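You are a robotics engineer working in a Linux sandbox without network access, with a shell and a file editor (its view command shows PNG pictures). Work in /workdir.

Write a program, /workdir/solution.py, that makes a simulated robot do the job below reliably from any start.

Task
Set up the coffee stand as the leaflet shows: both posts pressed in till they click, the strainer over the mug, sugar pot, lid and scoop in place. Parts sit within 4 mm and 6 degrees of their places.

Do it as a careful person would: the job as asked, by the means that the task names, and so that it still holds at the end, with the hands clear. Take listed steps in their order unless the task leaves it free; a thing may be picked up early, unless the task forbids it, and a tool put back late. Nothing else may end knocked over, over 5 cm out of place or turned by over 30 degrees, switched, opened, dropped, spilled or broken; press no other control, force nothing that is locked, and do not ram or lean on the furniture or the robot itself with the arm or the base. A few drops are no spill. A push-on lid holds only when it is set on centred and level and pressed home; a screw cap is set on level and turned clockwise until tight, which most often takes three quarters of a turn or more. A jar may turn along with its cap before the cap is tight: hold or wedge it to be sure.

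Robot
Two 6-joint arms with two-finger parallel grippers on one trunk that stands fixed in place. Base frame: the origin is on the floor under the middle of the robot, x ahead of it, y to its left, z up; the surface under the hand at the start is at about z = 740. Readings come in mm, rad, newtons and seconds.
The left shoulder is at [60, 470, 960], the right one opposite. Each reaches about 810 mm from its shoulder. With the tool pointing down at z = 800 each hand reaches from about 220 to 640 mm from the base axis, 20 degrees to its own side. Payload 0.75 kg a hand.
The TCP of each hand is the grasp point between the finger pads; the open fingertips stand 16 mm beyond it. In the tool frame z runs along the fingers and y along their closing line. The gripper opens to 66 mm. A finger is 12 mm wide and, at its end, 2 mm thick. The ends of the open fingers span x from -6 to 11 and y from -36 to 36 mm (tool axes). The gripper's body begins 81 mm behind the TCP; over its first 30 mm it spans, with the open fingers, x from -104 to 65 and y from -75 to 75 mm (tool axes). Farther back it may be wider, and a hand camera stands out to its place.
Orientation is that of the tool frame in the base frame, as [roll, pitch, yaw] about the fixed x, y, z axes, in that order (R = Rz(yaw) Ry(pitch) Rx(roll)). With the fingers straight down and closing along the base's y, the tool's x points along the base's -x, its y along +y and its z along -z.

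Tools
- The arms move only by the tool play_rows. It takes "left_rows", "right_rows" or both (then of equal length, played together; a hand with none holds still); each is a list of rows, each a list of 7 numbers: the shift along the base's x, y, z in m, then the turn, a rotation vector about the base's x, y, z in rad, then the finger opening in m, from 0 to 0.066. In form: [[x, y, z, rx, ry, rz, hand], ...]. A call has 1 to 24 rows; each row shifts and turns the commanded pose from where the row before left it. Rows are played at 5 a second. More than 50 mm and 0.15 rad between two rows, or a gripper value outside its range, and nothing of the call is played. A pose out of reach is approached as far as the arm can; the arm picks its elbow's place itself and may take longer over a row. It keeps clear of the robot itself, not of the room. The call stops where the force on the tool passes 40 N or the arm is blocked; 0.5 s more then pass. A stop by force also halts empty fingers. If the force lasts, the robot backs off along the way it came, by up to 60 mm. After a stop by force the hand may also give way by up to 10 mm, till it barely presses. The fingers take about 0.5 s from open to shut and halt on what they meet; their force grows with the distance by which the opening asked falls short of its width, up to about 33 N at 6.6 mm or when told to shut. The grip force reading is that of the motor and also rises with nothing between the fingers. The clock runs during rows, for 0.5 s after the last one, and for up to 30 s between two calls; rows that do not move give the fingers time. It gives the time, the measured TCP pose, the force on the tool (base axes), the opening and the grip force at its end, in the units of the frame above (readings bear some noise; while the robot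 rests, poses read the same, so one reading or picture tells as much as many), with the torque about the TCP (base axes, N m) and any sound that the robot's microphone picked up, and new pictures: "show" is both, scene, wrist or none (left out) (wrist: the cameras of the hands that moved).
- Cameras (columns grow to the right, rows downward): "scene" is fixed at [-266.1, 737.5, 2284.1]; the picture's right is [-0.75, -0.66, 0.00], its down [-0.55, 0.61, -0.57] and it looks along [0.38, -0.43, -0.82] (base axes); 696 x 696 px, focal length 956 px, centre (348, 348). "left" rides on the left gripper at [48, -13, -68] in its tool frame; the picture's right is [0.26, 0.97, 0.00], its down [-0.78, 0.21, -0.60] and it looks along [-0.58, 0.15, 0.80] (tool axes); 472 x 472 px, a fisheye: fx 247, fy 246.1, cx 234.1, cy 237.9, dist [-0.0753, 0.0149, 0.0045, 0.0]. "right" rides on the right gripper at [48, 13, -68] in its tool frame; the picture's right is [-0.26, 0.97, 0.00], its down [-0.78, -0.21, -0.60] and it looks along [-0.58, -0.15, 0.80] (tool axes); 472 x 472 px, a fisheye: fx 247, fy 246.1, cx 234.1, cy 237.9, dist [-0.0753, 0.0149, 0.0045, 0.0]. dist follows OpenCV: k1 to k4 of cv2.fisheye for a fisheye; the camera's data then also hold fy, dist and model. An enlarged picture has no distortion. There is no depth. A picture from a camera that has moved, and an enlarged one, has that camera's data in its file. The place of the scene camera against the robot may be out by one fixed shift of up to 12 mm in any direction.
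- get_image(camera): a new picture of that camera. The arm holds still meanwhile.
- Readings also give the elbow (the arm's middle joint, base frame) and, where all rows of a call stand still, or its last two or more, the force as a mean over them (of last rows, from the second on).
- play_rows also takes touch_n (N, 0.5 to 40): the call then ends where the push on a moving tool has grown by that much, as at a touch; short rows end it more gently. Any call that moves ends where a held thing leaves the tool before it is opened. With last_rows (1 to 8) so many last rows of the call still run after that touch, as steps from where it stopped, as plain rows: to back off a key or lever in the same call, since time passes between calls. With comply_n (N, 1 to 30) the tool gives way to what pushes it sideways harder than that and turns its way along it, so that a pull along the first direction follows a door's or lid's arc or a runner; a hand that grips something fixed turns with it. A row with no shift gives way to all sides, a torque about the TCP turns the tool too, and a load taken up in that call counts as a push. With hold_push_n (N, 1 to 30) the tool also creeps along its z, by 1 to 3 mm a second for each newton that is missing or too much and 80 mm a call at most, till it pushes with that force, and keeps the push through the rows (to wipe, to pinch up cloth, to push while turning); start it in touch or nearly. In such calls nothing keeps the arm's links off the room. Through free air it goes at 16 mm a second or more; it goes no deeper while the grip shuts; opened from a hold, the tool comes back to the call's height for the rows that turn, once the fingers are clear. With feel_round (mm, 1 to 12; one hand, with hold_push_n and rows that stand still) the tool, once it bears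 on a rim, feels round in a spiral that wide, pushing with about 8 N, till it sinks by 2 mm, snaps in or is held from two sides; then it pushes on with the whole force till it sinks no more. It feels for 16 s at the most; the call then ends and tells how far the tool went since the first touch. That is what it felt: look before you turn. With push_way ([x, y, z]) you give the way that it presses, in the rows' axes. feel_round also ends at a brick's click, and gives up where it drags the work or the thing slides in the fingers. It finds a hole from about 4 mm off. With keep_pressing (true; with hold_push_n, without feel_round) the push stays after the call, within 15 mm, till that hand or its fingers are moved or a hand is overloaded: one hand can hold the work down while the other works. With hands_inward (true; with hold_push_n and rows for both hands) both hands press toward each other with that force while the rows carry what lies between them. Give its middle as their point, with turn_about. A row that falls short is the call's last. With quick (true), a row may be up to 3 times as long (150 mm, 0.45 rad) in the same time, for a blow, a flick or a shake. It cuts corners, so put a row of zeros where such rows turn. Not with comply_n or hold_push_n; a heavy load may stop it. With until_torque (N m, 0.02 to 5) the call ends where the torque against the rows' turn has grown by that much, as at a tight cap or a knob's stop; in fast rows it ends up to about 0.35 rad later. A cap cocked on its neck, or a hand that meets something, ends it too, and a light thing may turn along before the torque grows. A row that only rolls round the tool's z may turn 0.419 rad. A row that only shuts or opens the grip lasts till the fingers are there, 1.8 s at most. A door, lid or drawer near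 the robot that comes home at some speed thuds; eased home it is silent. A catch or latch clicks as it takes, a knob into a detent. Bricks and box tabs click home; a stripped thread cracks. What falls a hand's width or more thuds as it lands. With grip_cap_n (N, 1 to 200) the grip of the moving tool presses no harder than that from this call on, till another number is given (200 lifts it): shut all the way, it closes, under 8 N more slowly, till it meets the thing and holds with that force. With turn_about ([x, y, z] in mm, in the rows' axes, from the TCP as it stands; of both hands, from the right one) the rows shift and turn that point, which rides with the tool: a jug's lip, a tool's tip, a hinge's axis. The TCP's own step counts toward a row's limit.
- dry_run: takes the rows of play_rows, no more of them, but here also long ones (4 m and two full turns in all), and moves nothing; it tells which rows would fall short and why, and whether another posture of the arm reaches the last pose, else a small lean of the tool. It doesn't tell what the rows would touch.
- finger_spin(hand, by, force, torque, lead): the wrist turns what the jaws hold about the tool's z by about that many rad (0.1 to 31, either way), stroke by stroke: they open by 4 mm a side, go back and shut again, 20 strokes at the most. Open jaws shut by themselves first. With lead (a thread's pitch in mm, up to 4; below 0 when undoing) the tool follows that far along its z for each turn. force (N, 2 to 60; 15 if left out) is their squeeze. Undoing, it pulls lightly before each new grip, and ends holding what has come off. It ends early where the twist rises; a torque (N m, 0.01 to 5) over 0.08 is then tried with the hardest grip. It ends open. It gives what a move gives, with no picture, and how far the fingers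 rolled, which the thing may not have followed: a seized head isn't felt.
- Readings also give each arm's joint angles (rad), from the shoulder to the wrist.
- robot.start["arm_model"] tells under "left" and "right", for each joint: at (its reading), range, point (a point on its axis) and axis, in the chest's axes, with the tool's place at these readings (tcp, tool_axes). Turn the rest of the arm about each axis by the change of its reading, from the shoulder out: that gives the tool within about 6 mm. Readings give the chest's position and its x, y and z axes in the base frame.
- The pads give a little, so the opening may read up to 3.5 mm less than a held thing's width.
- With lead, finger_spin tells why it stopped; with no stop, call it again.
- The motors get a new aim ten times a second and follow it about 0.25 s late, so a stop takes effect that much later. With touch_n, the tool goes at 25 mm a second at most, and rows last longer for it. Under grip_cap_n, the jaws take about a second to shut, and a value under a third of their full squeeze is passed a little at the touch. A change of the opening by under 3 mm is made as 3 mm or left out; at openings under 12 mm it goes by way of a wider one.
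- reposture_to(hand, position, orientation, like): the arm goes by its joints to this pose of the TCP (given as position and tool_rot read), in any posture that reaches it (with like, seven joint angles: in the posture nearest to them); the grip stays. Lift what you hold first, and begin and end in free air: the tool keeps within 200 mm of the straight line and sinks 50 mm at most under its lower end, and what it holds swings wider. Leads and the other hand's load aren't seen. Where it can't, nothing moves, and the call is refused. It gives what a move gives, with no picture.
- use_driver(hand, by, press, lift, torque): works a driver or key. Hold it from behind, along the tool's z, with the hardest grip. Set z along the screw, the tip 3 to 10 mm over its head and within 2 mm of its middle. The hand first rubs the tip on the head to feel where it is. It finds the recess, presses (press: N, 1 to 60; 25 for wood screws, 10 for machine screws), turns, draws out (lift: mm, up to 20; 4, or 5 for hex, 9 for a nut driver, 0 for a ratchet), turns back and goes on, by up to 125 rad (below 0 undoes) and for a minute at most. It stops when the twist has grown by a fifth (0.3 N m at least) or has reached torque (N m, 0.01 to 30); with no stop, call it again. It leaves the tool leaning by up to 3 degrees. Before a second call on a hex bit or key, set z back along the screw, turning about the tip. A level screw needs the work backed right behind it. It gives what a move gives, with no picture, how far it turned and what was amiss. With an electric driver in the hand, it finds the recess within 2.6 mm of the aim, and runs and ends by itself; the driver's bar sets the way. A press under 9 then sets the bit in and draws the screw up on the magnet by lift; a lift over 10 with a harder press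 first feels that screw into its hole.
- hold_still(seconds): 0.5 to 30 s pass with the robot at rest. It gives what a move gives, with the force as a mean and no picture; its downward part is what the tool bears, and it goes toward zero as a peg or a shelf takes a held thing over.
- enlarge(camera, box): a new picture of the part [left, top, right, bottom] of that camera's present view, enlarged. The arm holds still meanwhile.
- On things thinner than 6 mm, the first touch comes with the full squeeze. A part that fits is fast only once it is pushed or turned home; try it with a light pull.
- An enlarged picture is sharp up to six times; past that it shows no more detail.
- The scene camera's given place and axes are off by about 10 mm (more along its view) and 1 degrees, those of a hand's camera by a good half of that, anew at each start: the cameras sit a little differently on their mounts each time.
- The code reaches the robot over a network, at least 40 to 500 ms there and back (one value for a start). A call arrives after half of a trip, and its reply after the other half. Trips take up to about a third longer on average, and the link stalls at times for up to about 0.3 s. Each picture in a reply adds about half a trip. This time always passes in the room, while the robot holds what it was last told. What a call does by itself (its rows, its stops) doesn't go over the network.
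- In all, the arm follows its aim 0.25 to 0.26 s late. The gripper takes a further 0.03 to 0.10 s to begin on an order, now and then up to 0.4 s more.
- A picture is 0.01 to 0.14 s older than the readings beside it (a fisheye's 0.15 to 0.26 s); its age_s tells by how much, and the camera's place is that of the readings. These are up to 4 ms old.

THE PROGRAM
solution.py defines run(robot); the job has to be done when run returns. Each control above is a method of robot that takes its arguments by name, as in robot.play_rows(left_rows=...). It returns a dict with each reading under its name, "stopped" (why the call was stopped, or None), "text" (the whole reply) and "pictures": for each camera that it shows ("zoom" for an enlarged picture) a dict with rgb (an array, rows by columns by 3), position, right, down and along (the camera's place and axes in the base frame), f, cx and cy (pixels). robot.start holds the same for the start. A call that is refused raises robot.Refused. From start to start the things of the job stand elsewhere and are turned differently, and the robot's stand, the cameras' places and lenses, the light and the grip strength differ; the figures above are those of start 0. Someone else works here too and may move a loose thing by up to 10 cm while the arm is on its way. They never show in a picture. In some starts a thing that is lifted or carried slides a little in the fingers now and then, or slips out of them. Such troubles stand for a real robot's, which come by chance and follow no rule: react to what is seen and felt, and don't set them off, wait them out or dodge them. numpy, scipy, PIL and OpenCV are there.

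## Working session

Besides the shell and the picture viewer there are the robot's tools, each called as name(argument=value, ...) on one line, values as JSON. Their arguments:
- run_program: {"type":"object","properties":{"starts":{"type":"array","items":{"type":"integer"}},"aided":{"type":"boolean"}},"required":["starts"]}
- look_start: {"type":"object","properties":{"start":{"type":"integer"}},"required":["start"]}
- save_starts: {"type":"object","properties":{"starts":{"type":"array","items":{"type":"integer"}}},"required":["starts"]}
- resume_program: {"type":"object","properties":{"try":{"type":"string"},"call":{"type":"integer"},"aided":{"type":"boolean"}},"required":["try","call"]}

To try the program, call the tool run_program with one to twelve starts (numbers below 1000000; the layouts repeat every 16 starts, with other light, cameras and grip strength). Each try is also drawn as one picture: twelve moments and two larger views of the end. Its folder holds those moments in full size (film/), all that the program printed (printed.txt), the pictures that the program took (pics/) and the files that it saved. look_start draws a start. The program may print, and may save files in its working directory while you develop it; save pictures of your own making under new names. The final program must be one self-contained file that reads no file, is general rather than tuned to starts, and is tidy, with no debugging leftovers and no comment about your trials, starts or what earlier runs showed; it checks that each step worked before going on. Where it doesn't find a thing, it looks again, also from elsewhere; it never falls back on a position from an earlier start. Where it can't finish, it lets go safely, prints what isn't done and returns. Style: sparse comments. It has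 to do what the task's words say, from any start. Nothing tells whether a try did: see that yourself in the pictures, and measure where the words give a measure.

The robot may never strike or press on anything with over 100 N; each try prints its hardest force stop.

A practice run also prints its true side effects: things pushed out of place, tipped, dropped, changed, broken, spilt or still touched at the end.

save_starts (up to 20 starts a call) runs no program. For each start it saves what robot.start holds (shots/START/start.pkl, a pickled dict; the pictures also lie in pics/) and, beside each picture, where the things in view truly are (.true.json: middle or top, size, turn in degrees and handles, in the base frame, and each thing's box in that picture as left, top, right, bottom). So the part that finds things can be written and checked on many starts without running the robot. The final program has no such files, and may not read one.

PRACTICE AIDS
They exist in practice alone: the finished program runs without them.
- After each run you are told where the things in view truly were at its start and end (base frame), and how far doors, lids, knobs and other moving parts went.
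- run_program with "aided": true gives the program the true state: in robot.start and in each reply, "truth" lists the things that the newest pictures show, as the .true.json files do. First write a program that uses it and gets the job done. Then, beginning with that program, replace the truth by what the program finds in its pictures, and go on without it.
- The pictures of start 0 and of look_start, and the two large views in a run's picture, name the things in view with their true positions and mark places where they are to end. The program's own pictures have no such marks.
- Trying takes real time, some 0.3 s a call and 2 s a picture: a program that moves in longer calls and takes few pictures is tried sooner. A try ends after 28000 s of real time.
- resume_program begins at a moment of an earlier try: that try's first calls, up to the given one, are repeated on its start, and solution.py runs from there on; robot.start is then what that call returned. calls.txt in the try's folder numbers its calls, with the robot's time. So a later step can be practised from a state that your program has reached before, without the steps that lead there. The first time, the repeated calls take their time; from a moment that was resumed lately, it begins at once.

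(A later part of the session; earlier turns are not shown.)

View /tmp/m0.png

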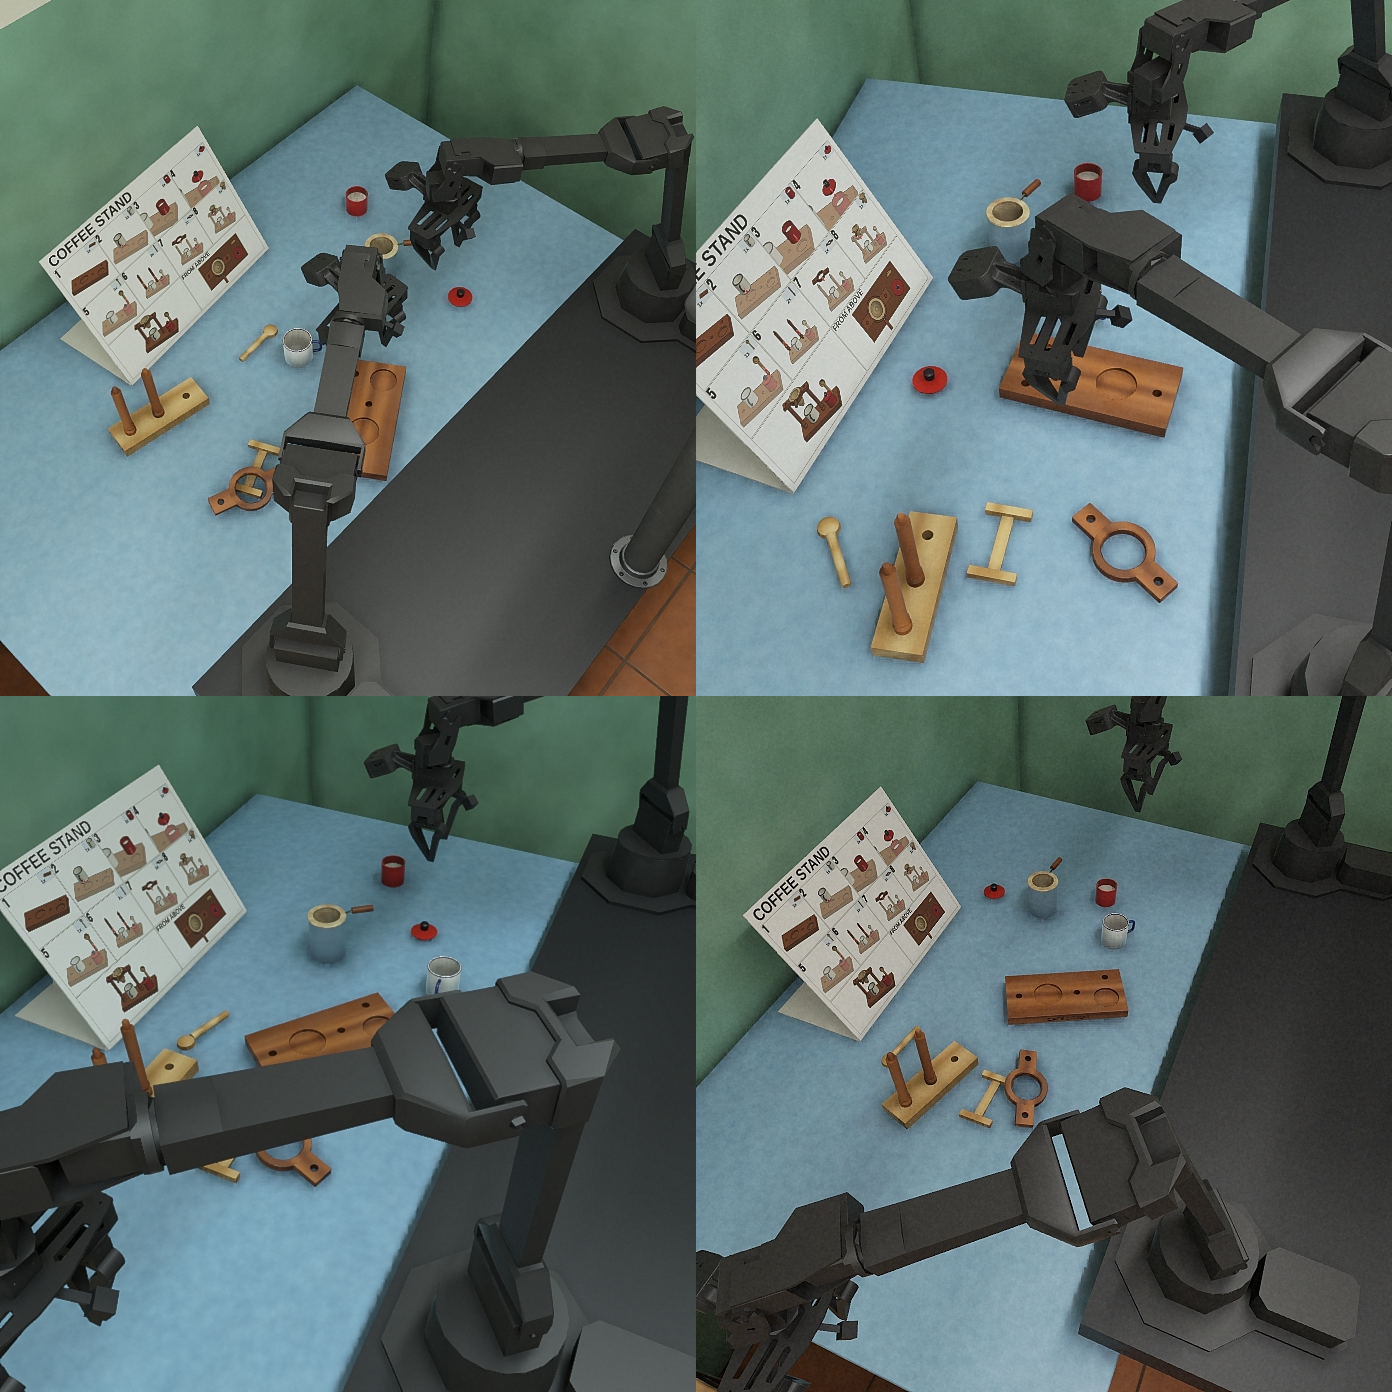

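View /tmp/m1.png

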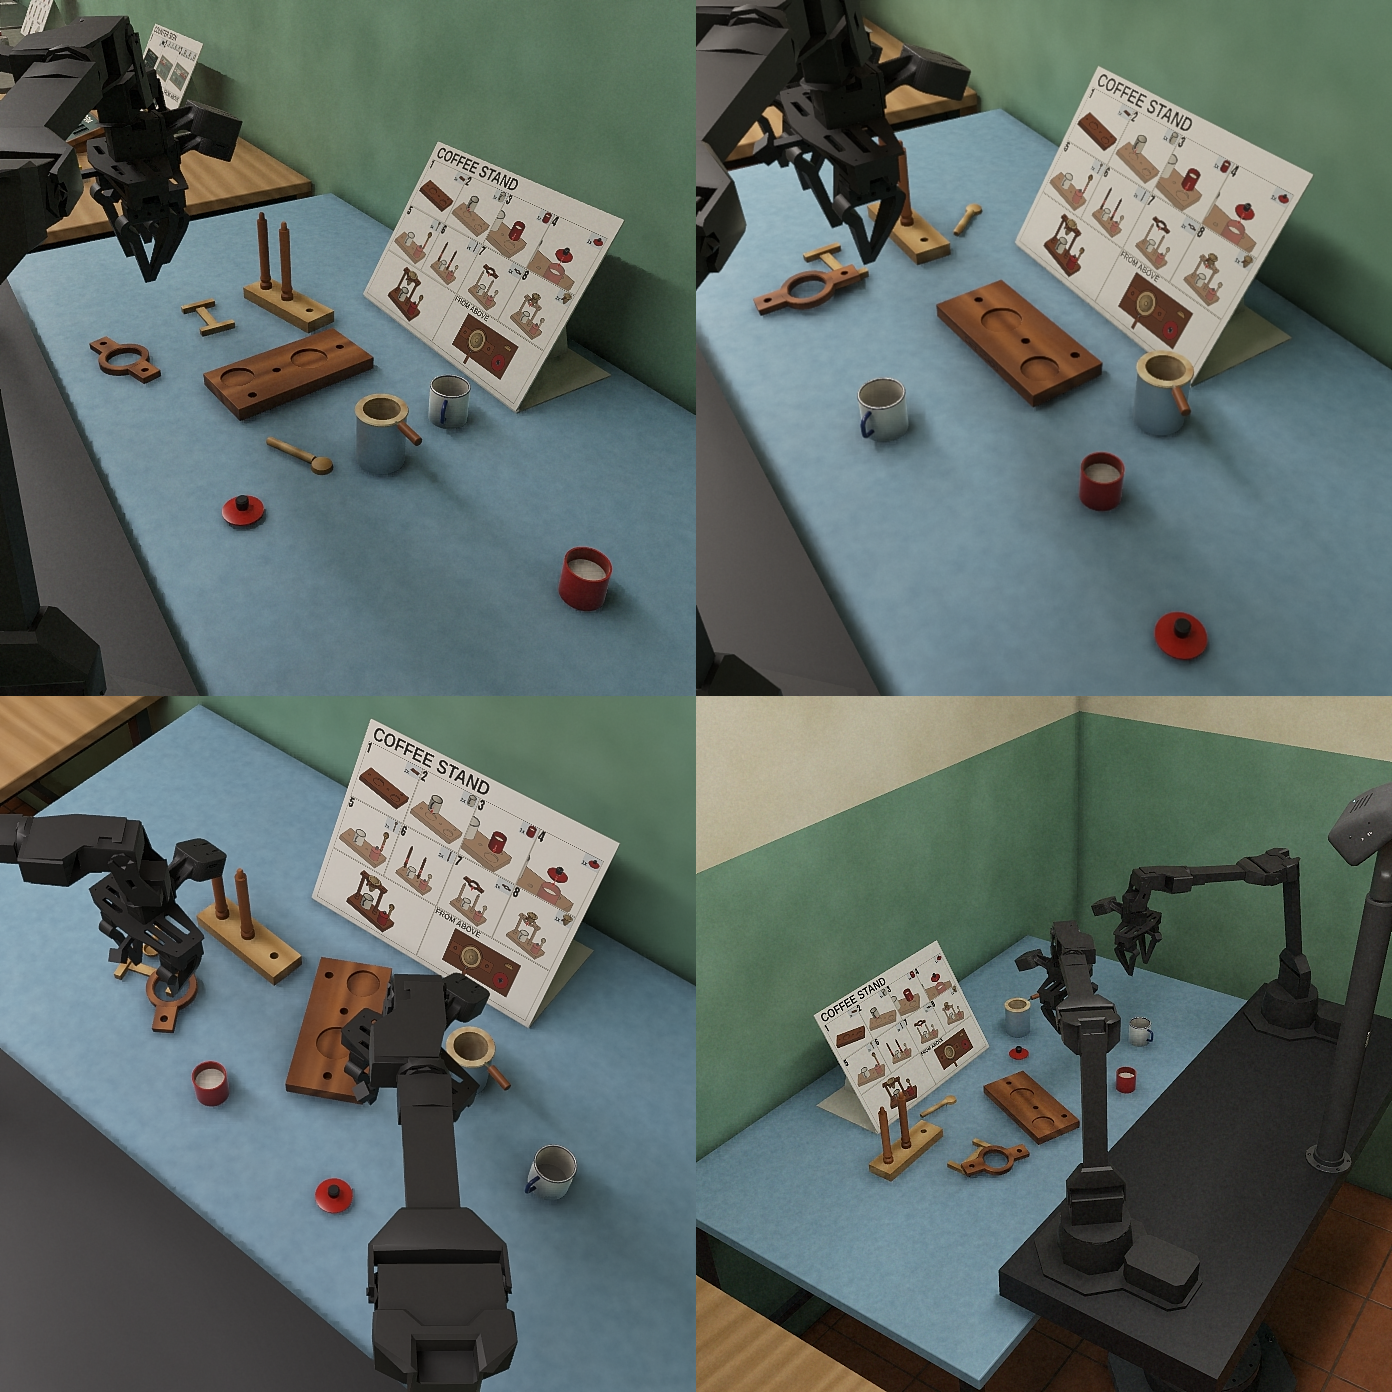

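View /tmp/m2.png

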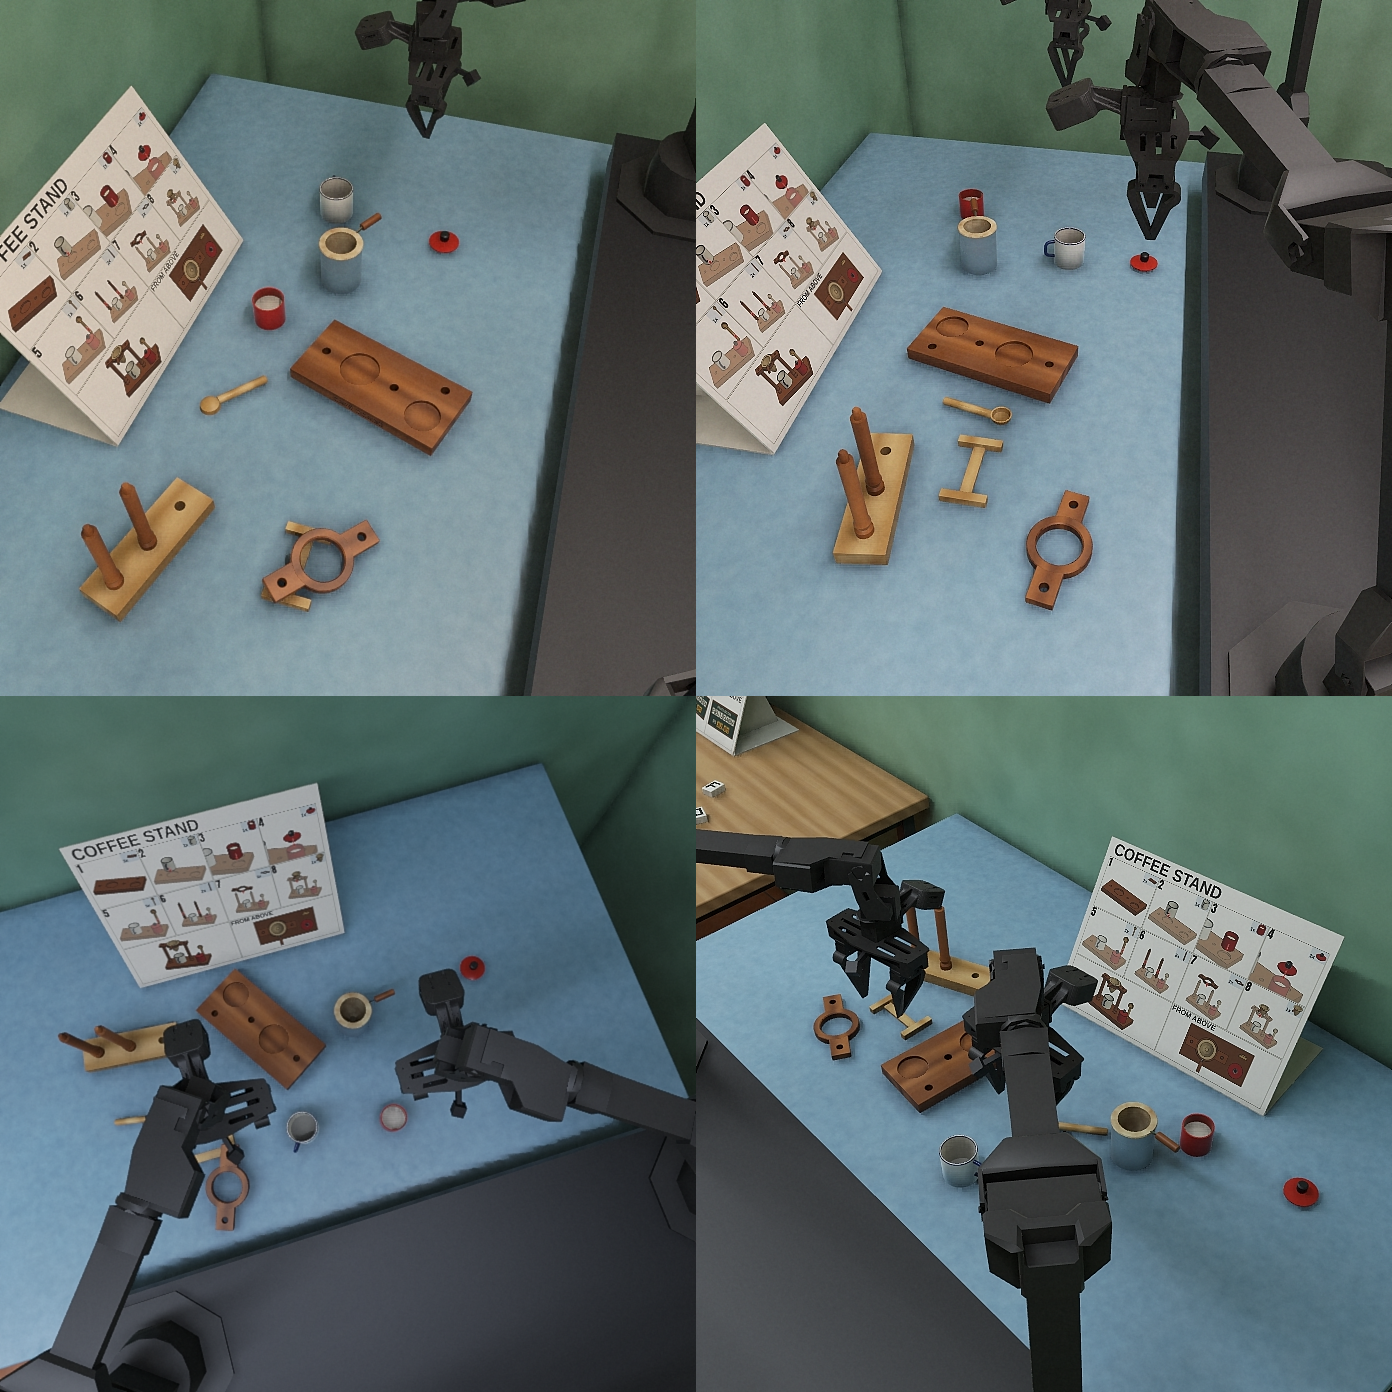

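View /tmp/m3.png

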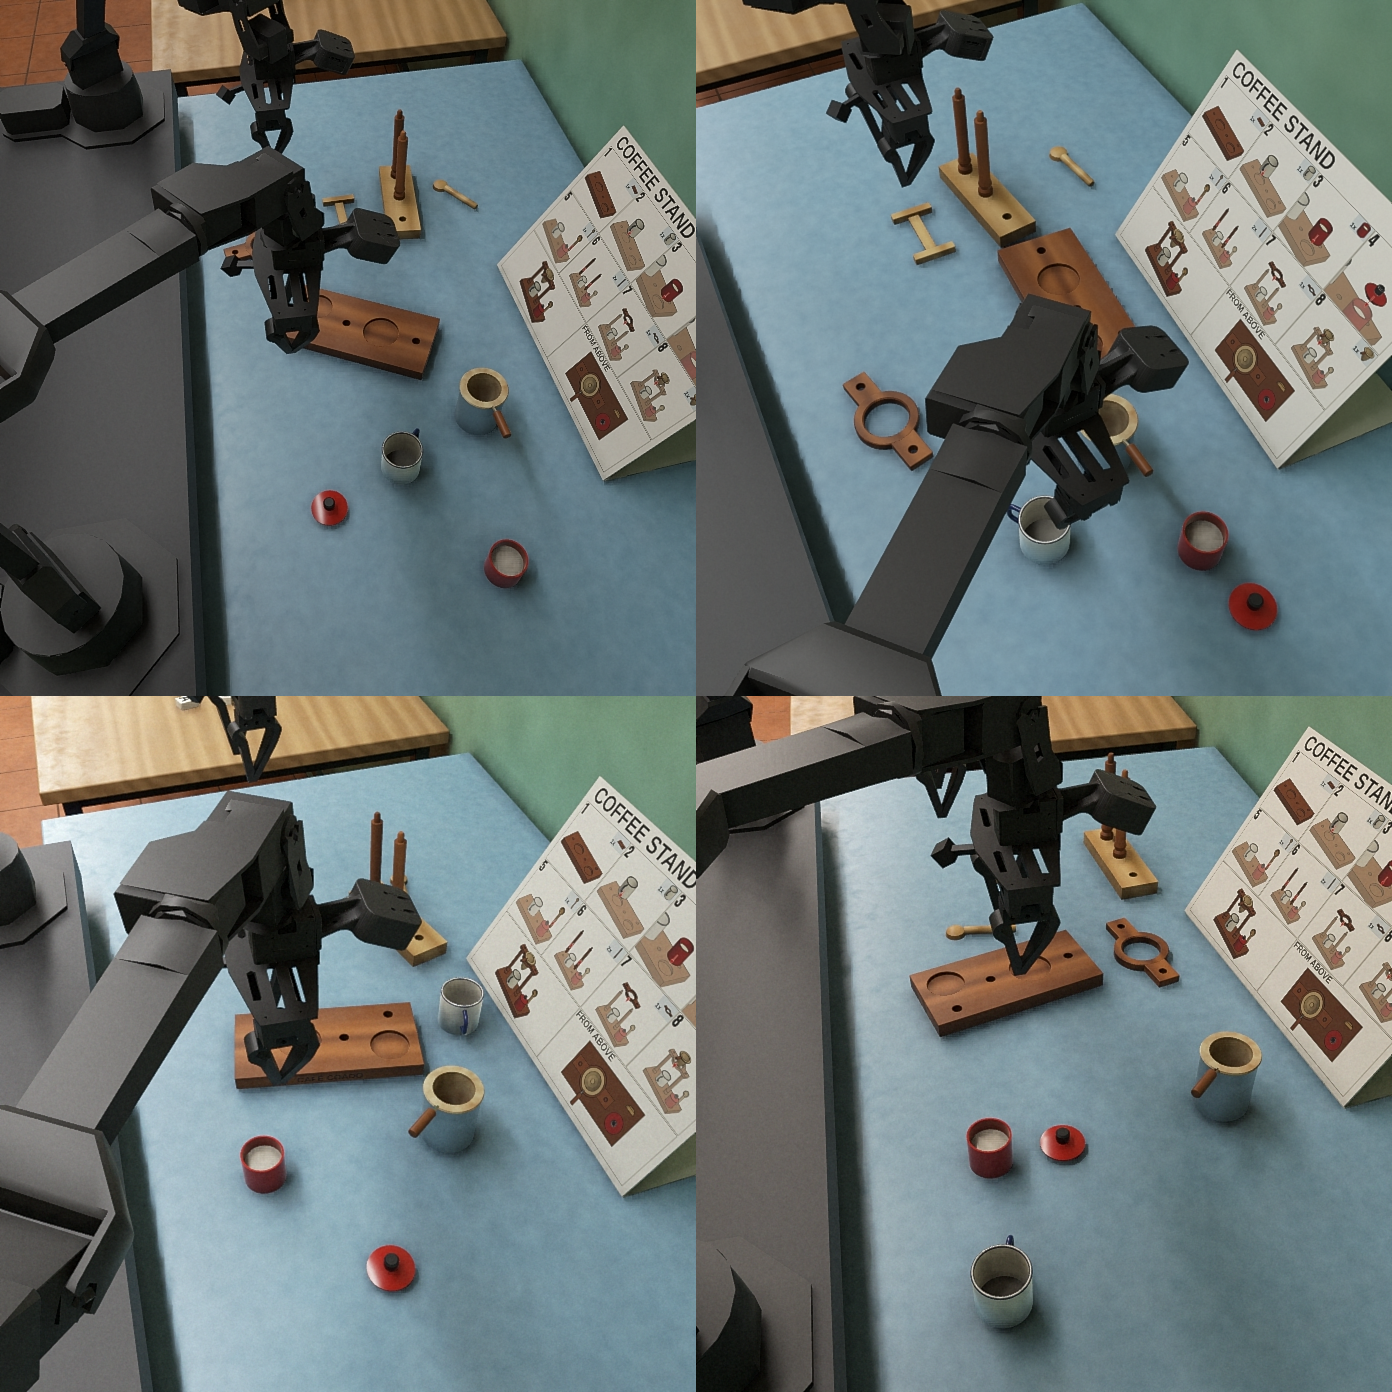

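```bash
cd /workdir; cat > solution.py <<'E'
def run(robot):
    r=robot.enlarge(camera='scene',box=[305,15,635,345])
    print(r['text']); print({k:v for k,v in r['pictures']['zoom'].items() if k!='rgb'}, r['pictures']['zoom']['rgb'].shape)
    for b in [[335,45,455,165],[435,85,555,205],[510,120,630,240],[315,120,435,240],[400,150,520,270],[470,180,590,300],[325,160,425,260],[430,210,540,320]]:
        r=robot.enlarge(camera='scene',box=b)
    print([a for a in dir(robot) if not a.startswith('__')])
E
```

```text
(no output)
```

run_program(starts=[6])

```text
start 6: the program ran to its end; ended at 3 s after 9 calls; force stops 0; side effects: none; picture: runs/002_start6/film.png
truly, at the start (base frame, mm): stand base middle [543.0, 32.0, 752.0], turned 28.0 degrees; coffee scoop middle [501.0, 380.0, 746.0], turned 125.0 degrees; enamel mug middle [525.0, -337.0, 768.0], turned -104.0 degrees; sugar pot middle [346.0, 105.0, 763.0], turned 19.0 degrees; sugar pot lid middle [332.0, -134.0, 753.0], turned -132.0 degrees; ring yoke middle [434.0, 277.0, 755.0], turned 34.0 degrees; flannel strainer middle [589.0, -179.0, 796.0], turned -18.0 degrees; turned post middle [585.0, 315.0, 827.0], turned -94.0 degrees; turned post middle [581.0, 255.0, 827.0], turned -94.0 degrees; strainer beaker middle [596.0, -157.0, 780.0], turned -88.0 degrees; yoke rest middle [440.0, 328.0, 746.0], turned -72.0 degrees; peg block middle [581.0, 255.0, 751.0], turned -94.0 degrees
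truly, at the end (base frame, mm): stand base middle [543.0, 32.0, 752.0], turned 28.0 degrees; coffee scoop middle [501.0, 380.0, 746.0], turned 125.0 degrees; enamel mug middle [525.0, -337.0, 768.0], turned -104.0 degrees; sugar pot middle [346.0, 105.0, 763.0], turned 19.0 degrees; sugar pot lid middle [332.0, -134.0, 753.0], turned -132.0 degrees; ring yoke middle [434.0, 277.0, 755.0], turned 34.0 degrees; flannel strainer middle [589.0, -179.0, 796.0], turned -18.0 degrees; turned post middle [585.0, 315.0, 827.0], turned -94.0 degrees; turned post middle [581.0, 255.0, 827.0], turned -94.0 degrees; strainer beaker middle [596.0, -157.0, 780.0], turned -88.0 degrees; yoke rest middle [440.0, 328.0, 746.0], turned -72.0 degrees; peg block middle [581.0, 255.0, 751.0], turned -94.0 degrees
2.11 times; it has an f, cx and cy of its own
{'position': array([ -82.3, -499.5, 1918.5]), 'right': array([ 0.6431, -0.7658,  0.    ]), 'down': array([-0.63  , -0.529 , -0.5686]), 'along': array([ 0.4354,  0.3656, -0.8226]), 'f': 2016.5, 'cx': 90.7, 'cy': 702.3, 'age_s': 0.128} (696, 696, 3)
['Refused', '_answer', '_n', 'start']
```

```bash
cd /workdir; ls -R runs/002_start6; cat runs/002_start6/calls.txt; python3 - <<'E'
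import cv2,glob,numpy as np
fs=sorted(glob.glob('runs/002_start6/pics/*zoom*.png'))
print(fs)
ims=[cv2.imread(f) for f in fs]
cv2.imwrite('/tmp/a.png',np.vstack([np.hstack(ims[1:3]),np.hstack(ims[3:5])]))
cv2.imwrite('/tmp/b.png',np.vstack([np.hstack(ims[5:7]),np.hstack(ims[7:9])]))
E
```

```text
runs/002_start6:
calls.txt
film
film.png
pics
printed.txt
solution.py

runs/002_start6/film:
00_0s.png
01_0s.png
02_0s.png
03_0s.png
04_0s.png
05_0s.png
06_3s.png
07_3s.png
08_3s.png
09_3s.png
10_3s.png
11_3s.png

runs/002_start6/pics:
000_left.json
000_left.png
000_right.json
000_right.png
000_scene.json
000_scene.png
001_zoom.json
001_zoom.png
002_zoom.json
002_zoom.png
003_zoom.json
003_zoom.png
004_zoom.json
004_zoom.png
005_zoom.json
005_zoom.png
006_zoom.json
006_zoom.png
007_zoom.json
007_zoom.png
008_zoom.json
008_zoom.png
009_zoom.json
009_zoom.png
1 0.2 s enlarge
2 0.5 s enlarge
3 0.8 s enlarge
4 1.2 s enlarge
5 1.5 s enlarge
6 1.8 s enlarge
7 2.1 s enlarge
8 2.4 s enlarge
9 2.8 s enlarge
['runs/002_start6/pics/001_zoom.png', 'runs/002_start6/pics/002_zoom.png', 'runs/002_start6/pics/003_zoom.png', 'runs/002_start6/pics/004_zoom.png', 'runs/002_start6/pics/005_zoom.png', 'runs/002_start6/pics/006_zoom.png', 'runs/002_start6/pics/007_zoom.png', 'runs/002_start6/pics/008_zoom.png', 'runs/002_start6/pics/009_zoom.png']
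```

View /tmp/a.png

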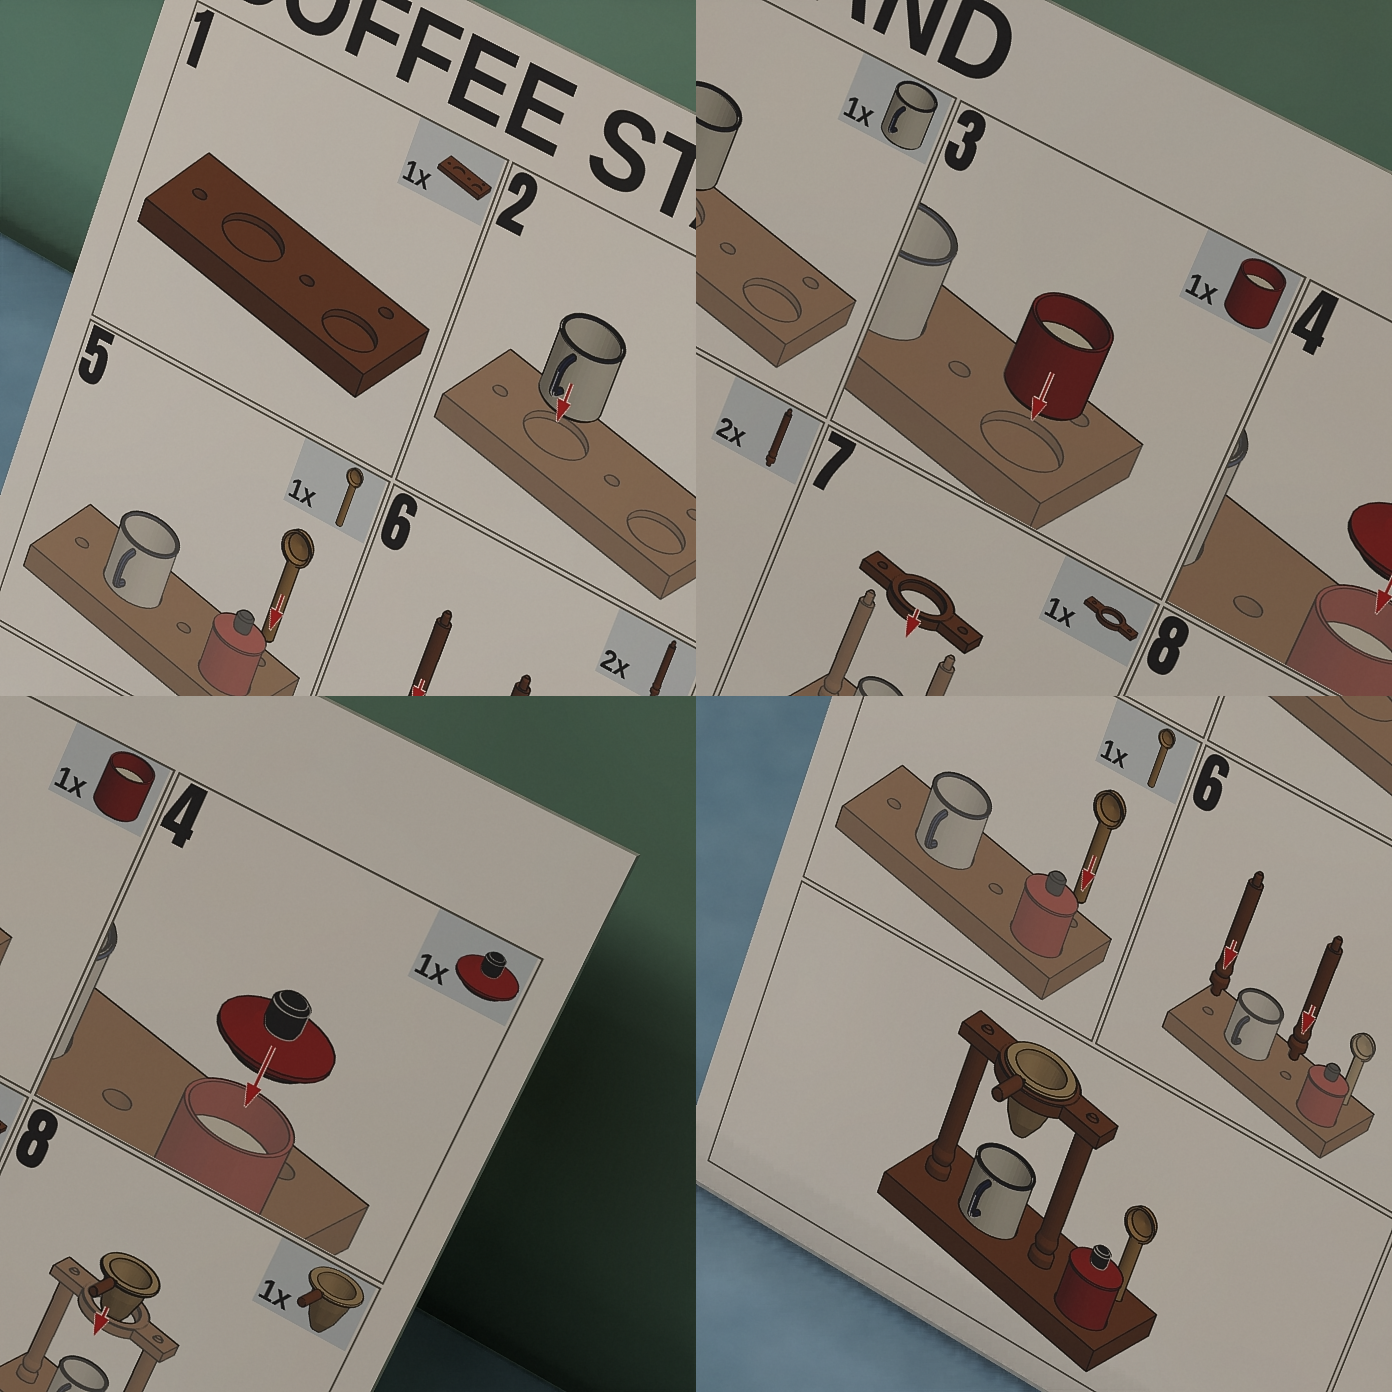

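View /tmp/b.png

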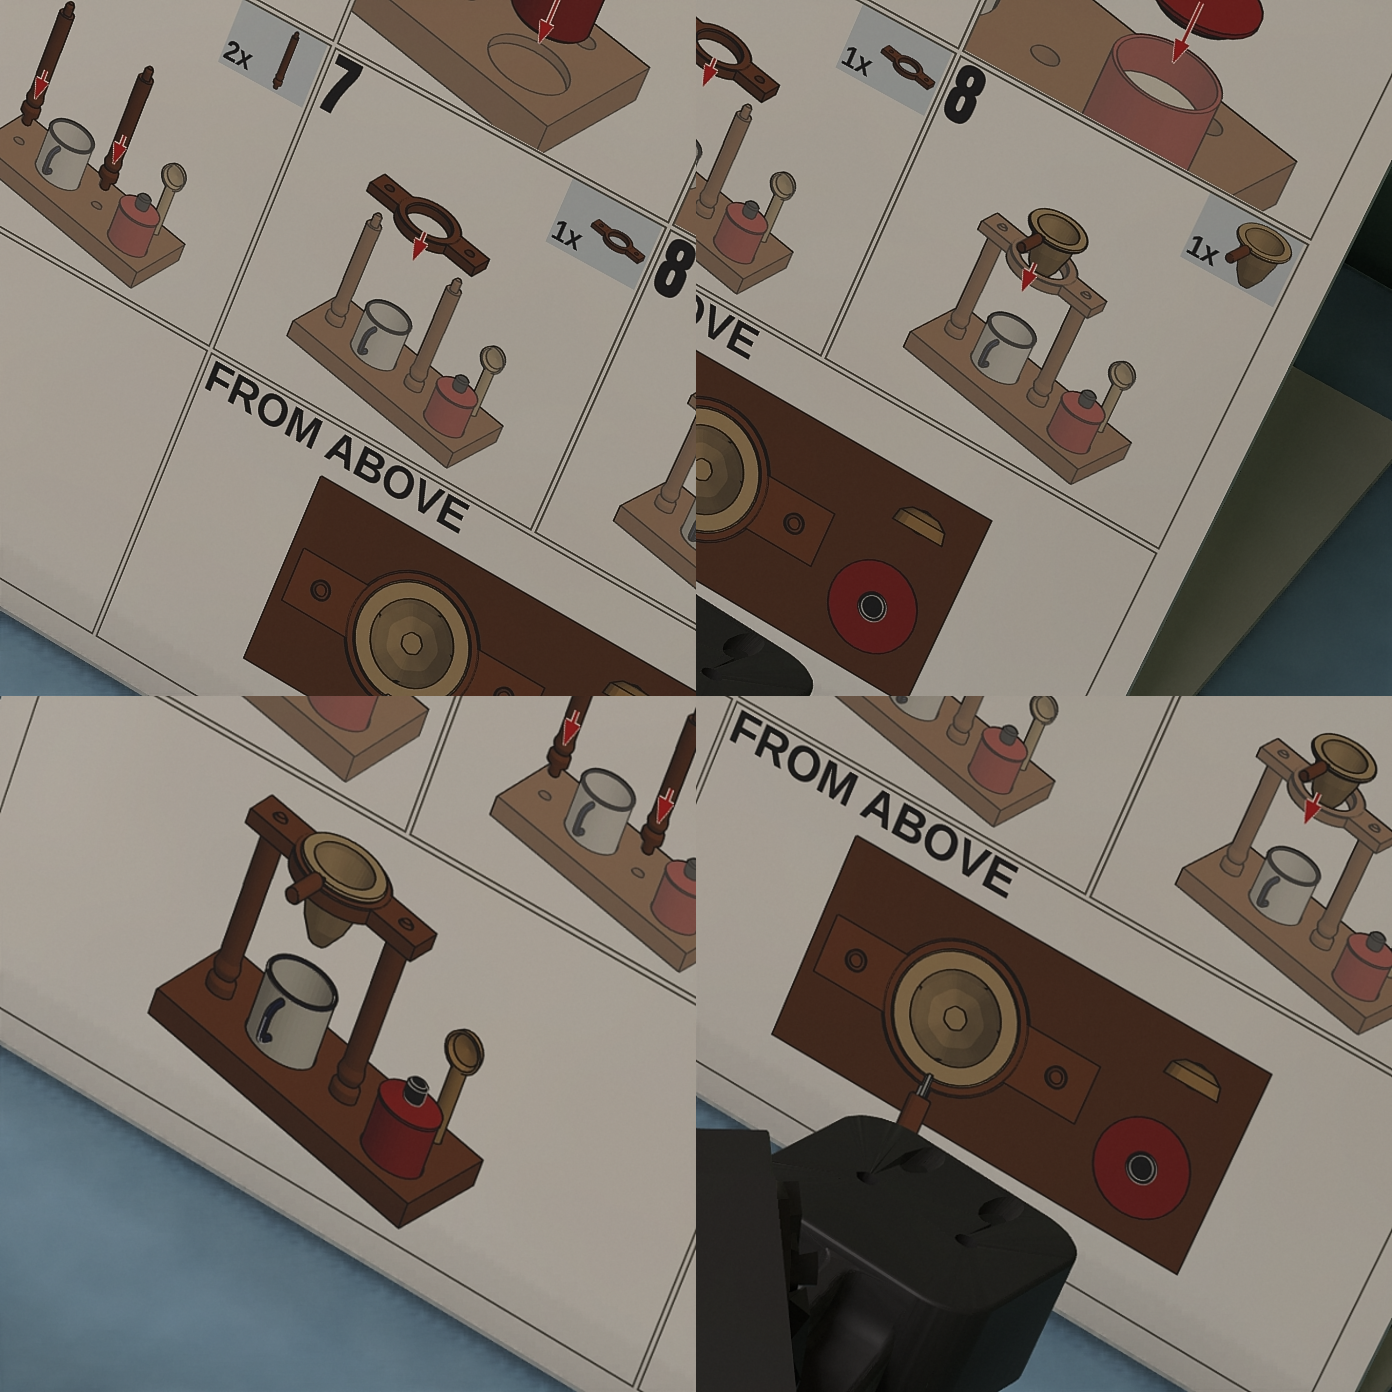

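View /workdir/runs/002_start6/film.png

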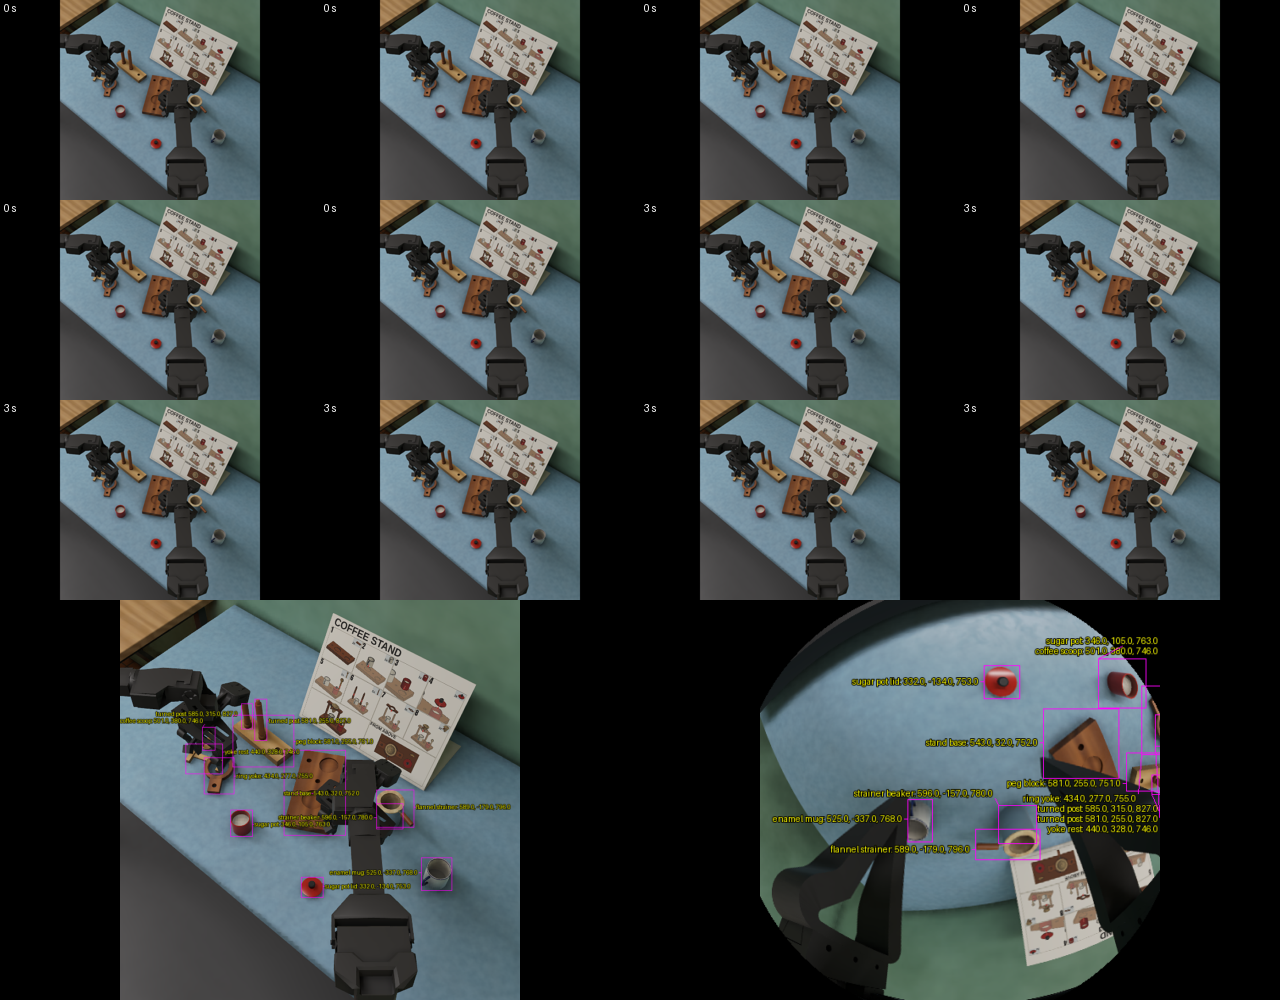

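```bash
mkdir -p /workdir/dev; cd /workdir
cat > dev/kin0.py <<'E'
import time, pickle, math
import numpy as np
from scipy.spatial.transform import Rotation as Rot
def rotv(v): return Rot.from_rotvec(v).as_matrix()
def logr(R): return Rot.from_matrix(R).as_rotvec()
def pose(R,p):
    T=np.eye(4); T[:3,:3]=R; T[:3,3]=p; return T
def read(r,h): return pose(Rot.from_euler('xyz',r[h+'_tool_rot']).as_matrix(),r[h+'_position'])
DOWN=np.diag([-1.,1,-1])
def toolR(az,tilt,roll=0):
    return rotv([0,0,az])@rotv([0,-tilt,0])@DOWN@rotv([0,0,roll])
class Bot:
    def __init__(s,robot):
        s.robot=robot; s.r=robot.start; s.cmd={h:read(s.r,h) for h in('left','right')}; s.op={'left':.066,'right':.066}; s.log=[]
    def call(s,name,**k):
        t=time.time(); r=getattr(s.robot,name)(**k)
        s.log.append((name,k,{a:b for a,b in r.items() if a!='pictures'},{c:{a:b for a,b in p.items() if a!='rgb'} for c,p in r.get('pictures',{}).items()},time.time()-t,{h:s.cmd[h].copy() for h in s.cmd}))
        if 'left_position' in r: s.r=r
        return r
    def go(s,h,T,step=35,astep=.12,pad=0,**k):
        C=s.cmd[h]; d=T[:3,3]-C[:3,3]; w=logr(T[:3,:3]@C[:3,:3].T)
        n=max(1,int(np.ceil(max(np.linalg.norm(d)/step,np.linalg.norm(w)/astep))))
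        rows=[list(d/n/1000)+list(w/n)+[s.op[h]]]*n+[[0]*6+[s.op[h]]]*pad
        s.cmd[h]=T.copy()
        for i in range(0,len(rows),24): r=s.call('play_rows',**{h+'_rows':rows[i:i+24]},**k)
        return r
    def err(s,h,T):
        M=read(s.r,h); return np.round(M[:3,3]-T[:3,3],1),np.round(np.degrees(logr(M[:3,:3]@T[:3,:3].T)),2)
    def save(s): pickle.dump(s.log,open('log.pkl','wb'))
E
cat > dev/e1.py <<'E'
def run(robot):
    import os
    print(os.getcwd(), os.cpu_count())
    b=Bot(robot); h='left'
    T=pose(toolR(-.9,0),[400,60,900])
    r=b.go(h,T,show='wrist'); print(r['text']); print(r.keys()); print(b.err(h,T))
    r=b.call('enlarge',camera=h,box=[100,20,372,292]); print(r['text']); print({k:v for k,v in r['pictures']['zoom'].items() if k!='rgb'},r['pictures']['zoom']['rgb'].shape)
    r=b.call('enlarge',camera=h,box=[20,100,170,200]); print(r['text']); print({k:v for k,v in r['pictures']['zoom'].items() if k!='rgb'},r['pictures']['zoom']['rgb'].shape)
    r=b.call('enlarge',camera=h,box=[0,0,472,472]); print(r['text']); print({k:v for k,v in r['pictures']['zoom'].items() if k!='rgb'},r['pictures']['zoom']['rgb'].shape)
    r=b.call('get_image',camera=h); print(r['text'])
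    for i in range(3):
        b.go(h,b.cmd[h]); print('zero',b.err(h,T),b.r['left_contact_force'])
    b.call('hold_still',seconds=2); print(b.r['text'])
    for ax in range(3):
      for sg in (1,-1):
        for i in range(8):
            C=b.cmd[h].copy(); C[ax,3]+=sg*1.5; b.go(h,C); print(ax,np.round(C[:3,3]-T[:3,3],1),b.err(h,T),b.r['left_contact_force'],b.r['left_joint angles'])
    for i in range(8):
        M=read(b.r,h); C=b.cmd[h].copy(); C[:3,3]+=T[:3,3]-M[:3,3]; C[:3,:3]=T[:3,:3]@M[:3,:3].T@C[:3,:3]
        b.go(h,C); print('int',np.round(C[:3,3]-T[:3,3],1),b.err(h,T))
    print(b.call('dry_run',left_rows=[[.4,0,0,0,0,0,.066]])['text'])
    print([(l[0],round(l[4],2)) for l in b.log])
    b.save()
E
cat dev/kin0.py dev/e1.py > solution.py
```

```text
(no output)
```

run_program(starts=[1])

```text
start 1: the program ran to its end; ended at 52 s after 66 calls; force stops 0; side effects: none; picture: runs/003_start1/film.png
truly, at the start (base frame, mm): stand base middle [398.0, 32.0, 752.0], turned -6.0 degrees; coffee scoop middle [662.0, 350.0, 746.0], turned 35.0 degrees; enamel mug middle [428.0, -101.0, 768.0], turned -122.0 degrees; sugar pot middle [479.0, -387.0, 763.0], turned 140.0 degrees; sugar pot lid middle [624.0, 67.0, 753.0], turned -119.0 degrees; ring yoke middle [315.0, 281.0, 746.0], turned 144.0 degrees; flannel strainer middle [566.0, -243.0, 796.0], turned -23.0 degrees; turned post middle [547.0, 436.0, 827.0], turned -87.0 degrees; turned post middle [550.0, 376.0, 827.0], turned -87.0 degrees; yoke rest middle [465.0, 300.0, 746.0], turned -90.0 degrees; peg block middle [550.0, 376.0, 751.0], turned -87.0 degrees; strainer beaker middle [576.0, -221.0, 780.0], turned -93.0 degrees
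truly, at the end (base frame, mm): stand base middle [398.0, 32.0, 752.0], turned -6.0 degrees; coffee scoop middle [662.0, 350.0, 746.0], turned 35.0 degrees; enamel mug middle [428.0, -101.0, 768.0], turned -122.0 degrees; sugar pot middle [479.0, -387.0, 763.0], turned 140.0 degrees; sugar pot lid middle [624.0, 67.0, 753.0], turned -119.0 degrees; ring yoke middle [315.0, 281.0, 746.0], turned 144.0 degrees; flannel strainer middle [566.0, -243.0, 796.0], turned -23.0 degrees; turned post middle [547.0, 436.0, 827.0], turned -87.0 degrees; turned post middle [550.0, 376.0, 827.0], turned -87.0 degrees; yoke rest middle [465.0, 300.0, 746.0], turned -90.0 degrees; strainer beaker middle [576.0, -221.0, 780.0], turned -93.0 degrees; peg block middle [550.0, 376.0, 751.0], turned -87.0 degrees; coffee stand leaflet middle [806.0, 59.0, 873.0], turned -99.0 degrees
54,  0.49, -0.03])) [1.7, -2.3, 1.7] [0.874, 0.684, 0.0, 1.052, 0.012, 1.403, -0.03]
2 [0.  0.  1.5] (array([-0.8,  0.8,  3.3]), array([-0.54,  0.49, -0.03])) [1.8, -2.7, 2.4] [0.874, 0.684, 0.0, 1.059, 0.012, 1.398, -0.03]
2 [0. 0. 0.] (array([-0.8,  0.7,  3.1]), array([-0.54,  0.49, -0.03])) [1.6, -0.8, 1.5] [0.874, 0.684, 0.0, 1.059, 0.012, 1.396, -0.03]
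int [ 0.8 -0.7 -3.1] (array([-0.4, -0.1,  0.8]), array([-0.44, -0.09, -0.15]))
int [ 1.2 -0.6 -3.9] (array([-0.3,  1. , -1.4]), array([ 0.08, -0.2 , -0.15]))
int [ 1.5 -1.6 -2.5] (array([-0.9,  1.1, -2.5]), array([0.46, 0.25, 0.08]))
int [ 2.4 -2.7  0. ] (array([-0.7,  0.2, -1. ]), array([0.3 , 0.27, 0.08]))
int [ 3.1 -2.9  1. ] (array([ 0.3, -0.4, -0.2]), array([0.07, 0.1 , 0.2 ]))
int [ 2.8 -2.5  1.2] (array([ 0.8, -1.3, -0.3]), array([-0.19, -0.04,  0.2 ]))
int [ 2.  -1.2  1.5] (array([-0.5, -0.1, -3.1]), array([ 0.03,  0.14, -0.26]))
int [ 2.5 -1.1  4.6] (array([-0.3,  0.2, -3.2]), array([ 0.17,  0.16, -0.03]))
left hand would fall short: row 1 (row 1: the arm is stretched; short by 316.0 mm and 0.0 rad; no clear posture reaches the last pose from here)
[('play_rows', 3.47), ('enlarge', 1.03), ('enlarge', 0.87), ('enlarge', 0.88), ('get_image', 0.85), ('play_rows', 0.84), ('play_rows', 0.92), ('play_rows', 0.95), ('hold_still', 3.19), ('play_rows', 1.08), ('play_rows', 0.96), ('play_rows', 0.9), ('play_rows', 1.1), ('play_rows', 0.88), ('play_rows', 0.97), ('play_rows', 0.94), ('play_rows', 0.75), ('play_rows', 1.08), ('play_rows', 0.98), ('play_rows', 1.37), ('play_rows', 0.95), ('play_rows', 0.94), ('play_rows', 0.9), ('play_rows', 0.72), ('play_rows', 0.86), ('play_rows', 0.9), ('play_rows', 1.46), ('play_rows', 0.9), ('play_rows', 0.92), ('play_rows', 0.88), ('play_rows', 0.94), ('play_rows', 0.92), ('play_rows', 0.93), ('play_rows', 1.41), ('play_rows', 0.94), ('play_rows', 0.99), ('play_rows', 0.91), ('play_rows', 1.02), ('play_rows', 0.98), ('play_rows', 1.0), ('play_rows', 1.44), ('play_rows', 0.59), ('play_rows', 0.59), ('play_rows', 0.65), ('play_rows', 0.76), ('play_rows', 0.93), ('play_rows', 0.54), ('play_rows', 1.4), ('play_rows', 0.69), ('play_rows', 0.51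), ('play_rows', 0.64), ('play_rows', 0.54), ('play_rows', 0.69), ('play_rows', 0.68), ('play_rows', 1.22), ('play_rows', 0.94), ('play_rows', 1.1), ('play_rows', 0.92), ('play_rows', 0.93), ('play_rows', 1.02), ('play_rows', 1.04), ('play_rows', 1.65), ('play_rows', 1.05), ('play_rows', 0.99), ('play_rows', 1.07), ('dry_run', 0.27)]
```

```bash
ls /workdir/runs /workdir/runs/*start1 /workdir/runs/*start1/pics
```

```text
/workdir/runs:
002_start6
003_start1

/workdir/runs/003_start1:
calls.txt
film
film.png
log.pkl
pics
printed.txt
solution.py

/workdir/runs/003_start1/pics:
000_left.json
000_left.png
000_right.json
000_right.png
000_scene.json
000_scene.png
001_left.json
001_left.png
002_zoom.json
002_zoom.png
003_zoom.json
003_zoom.png
004_zoom.json
004_zoom.png
005_left.json
005_left.png
```

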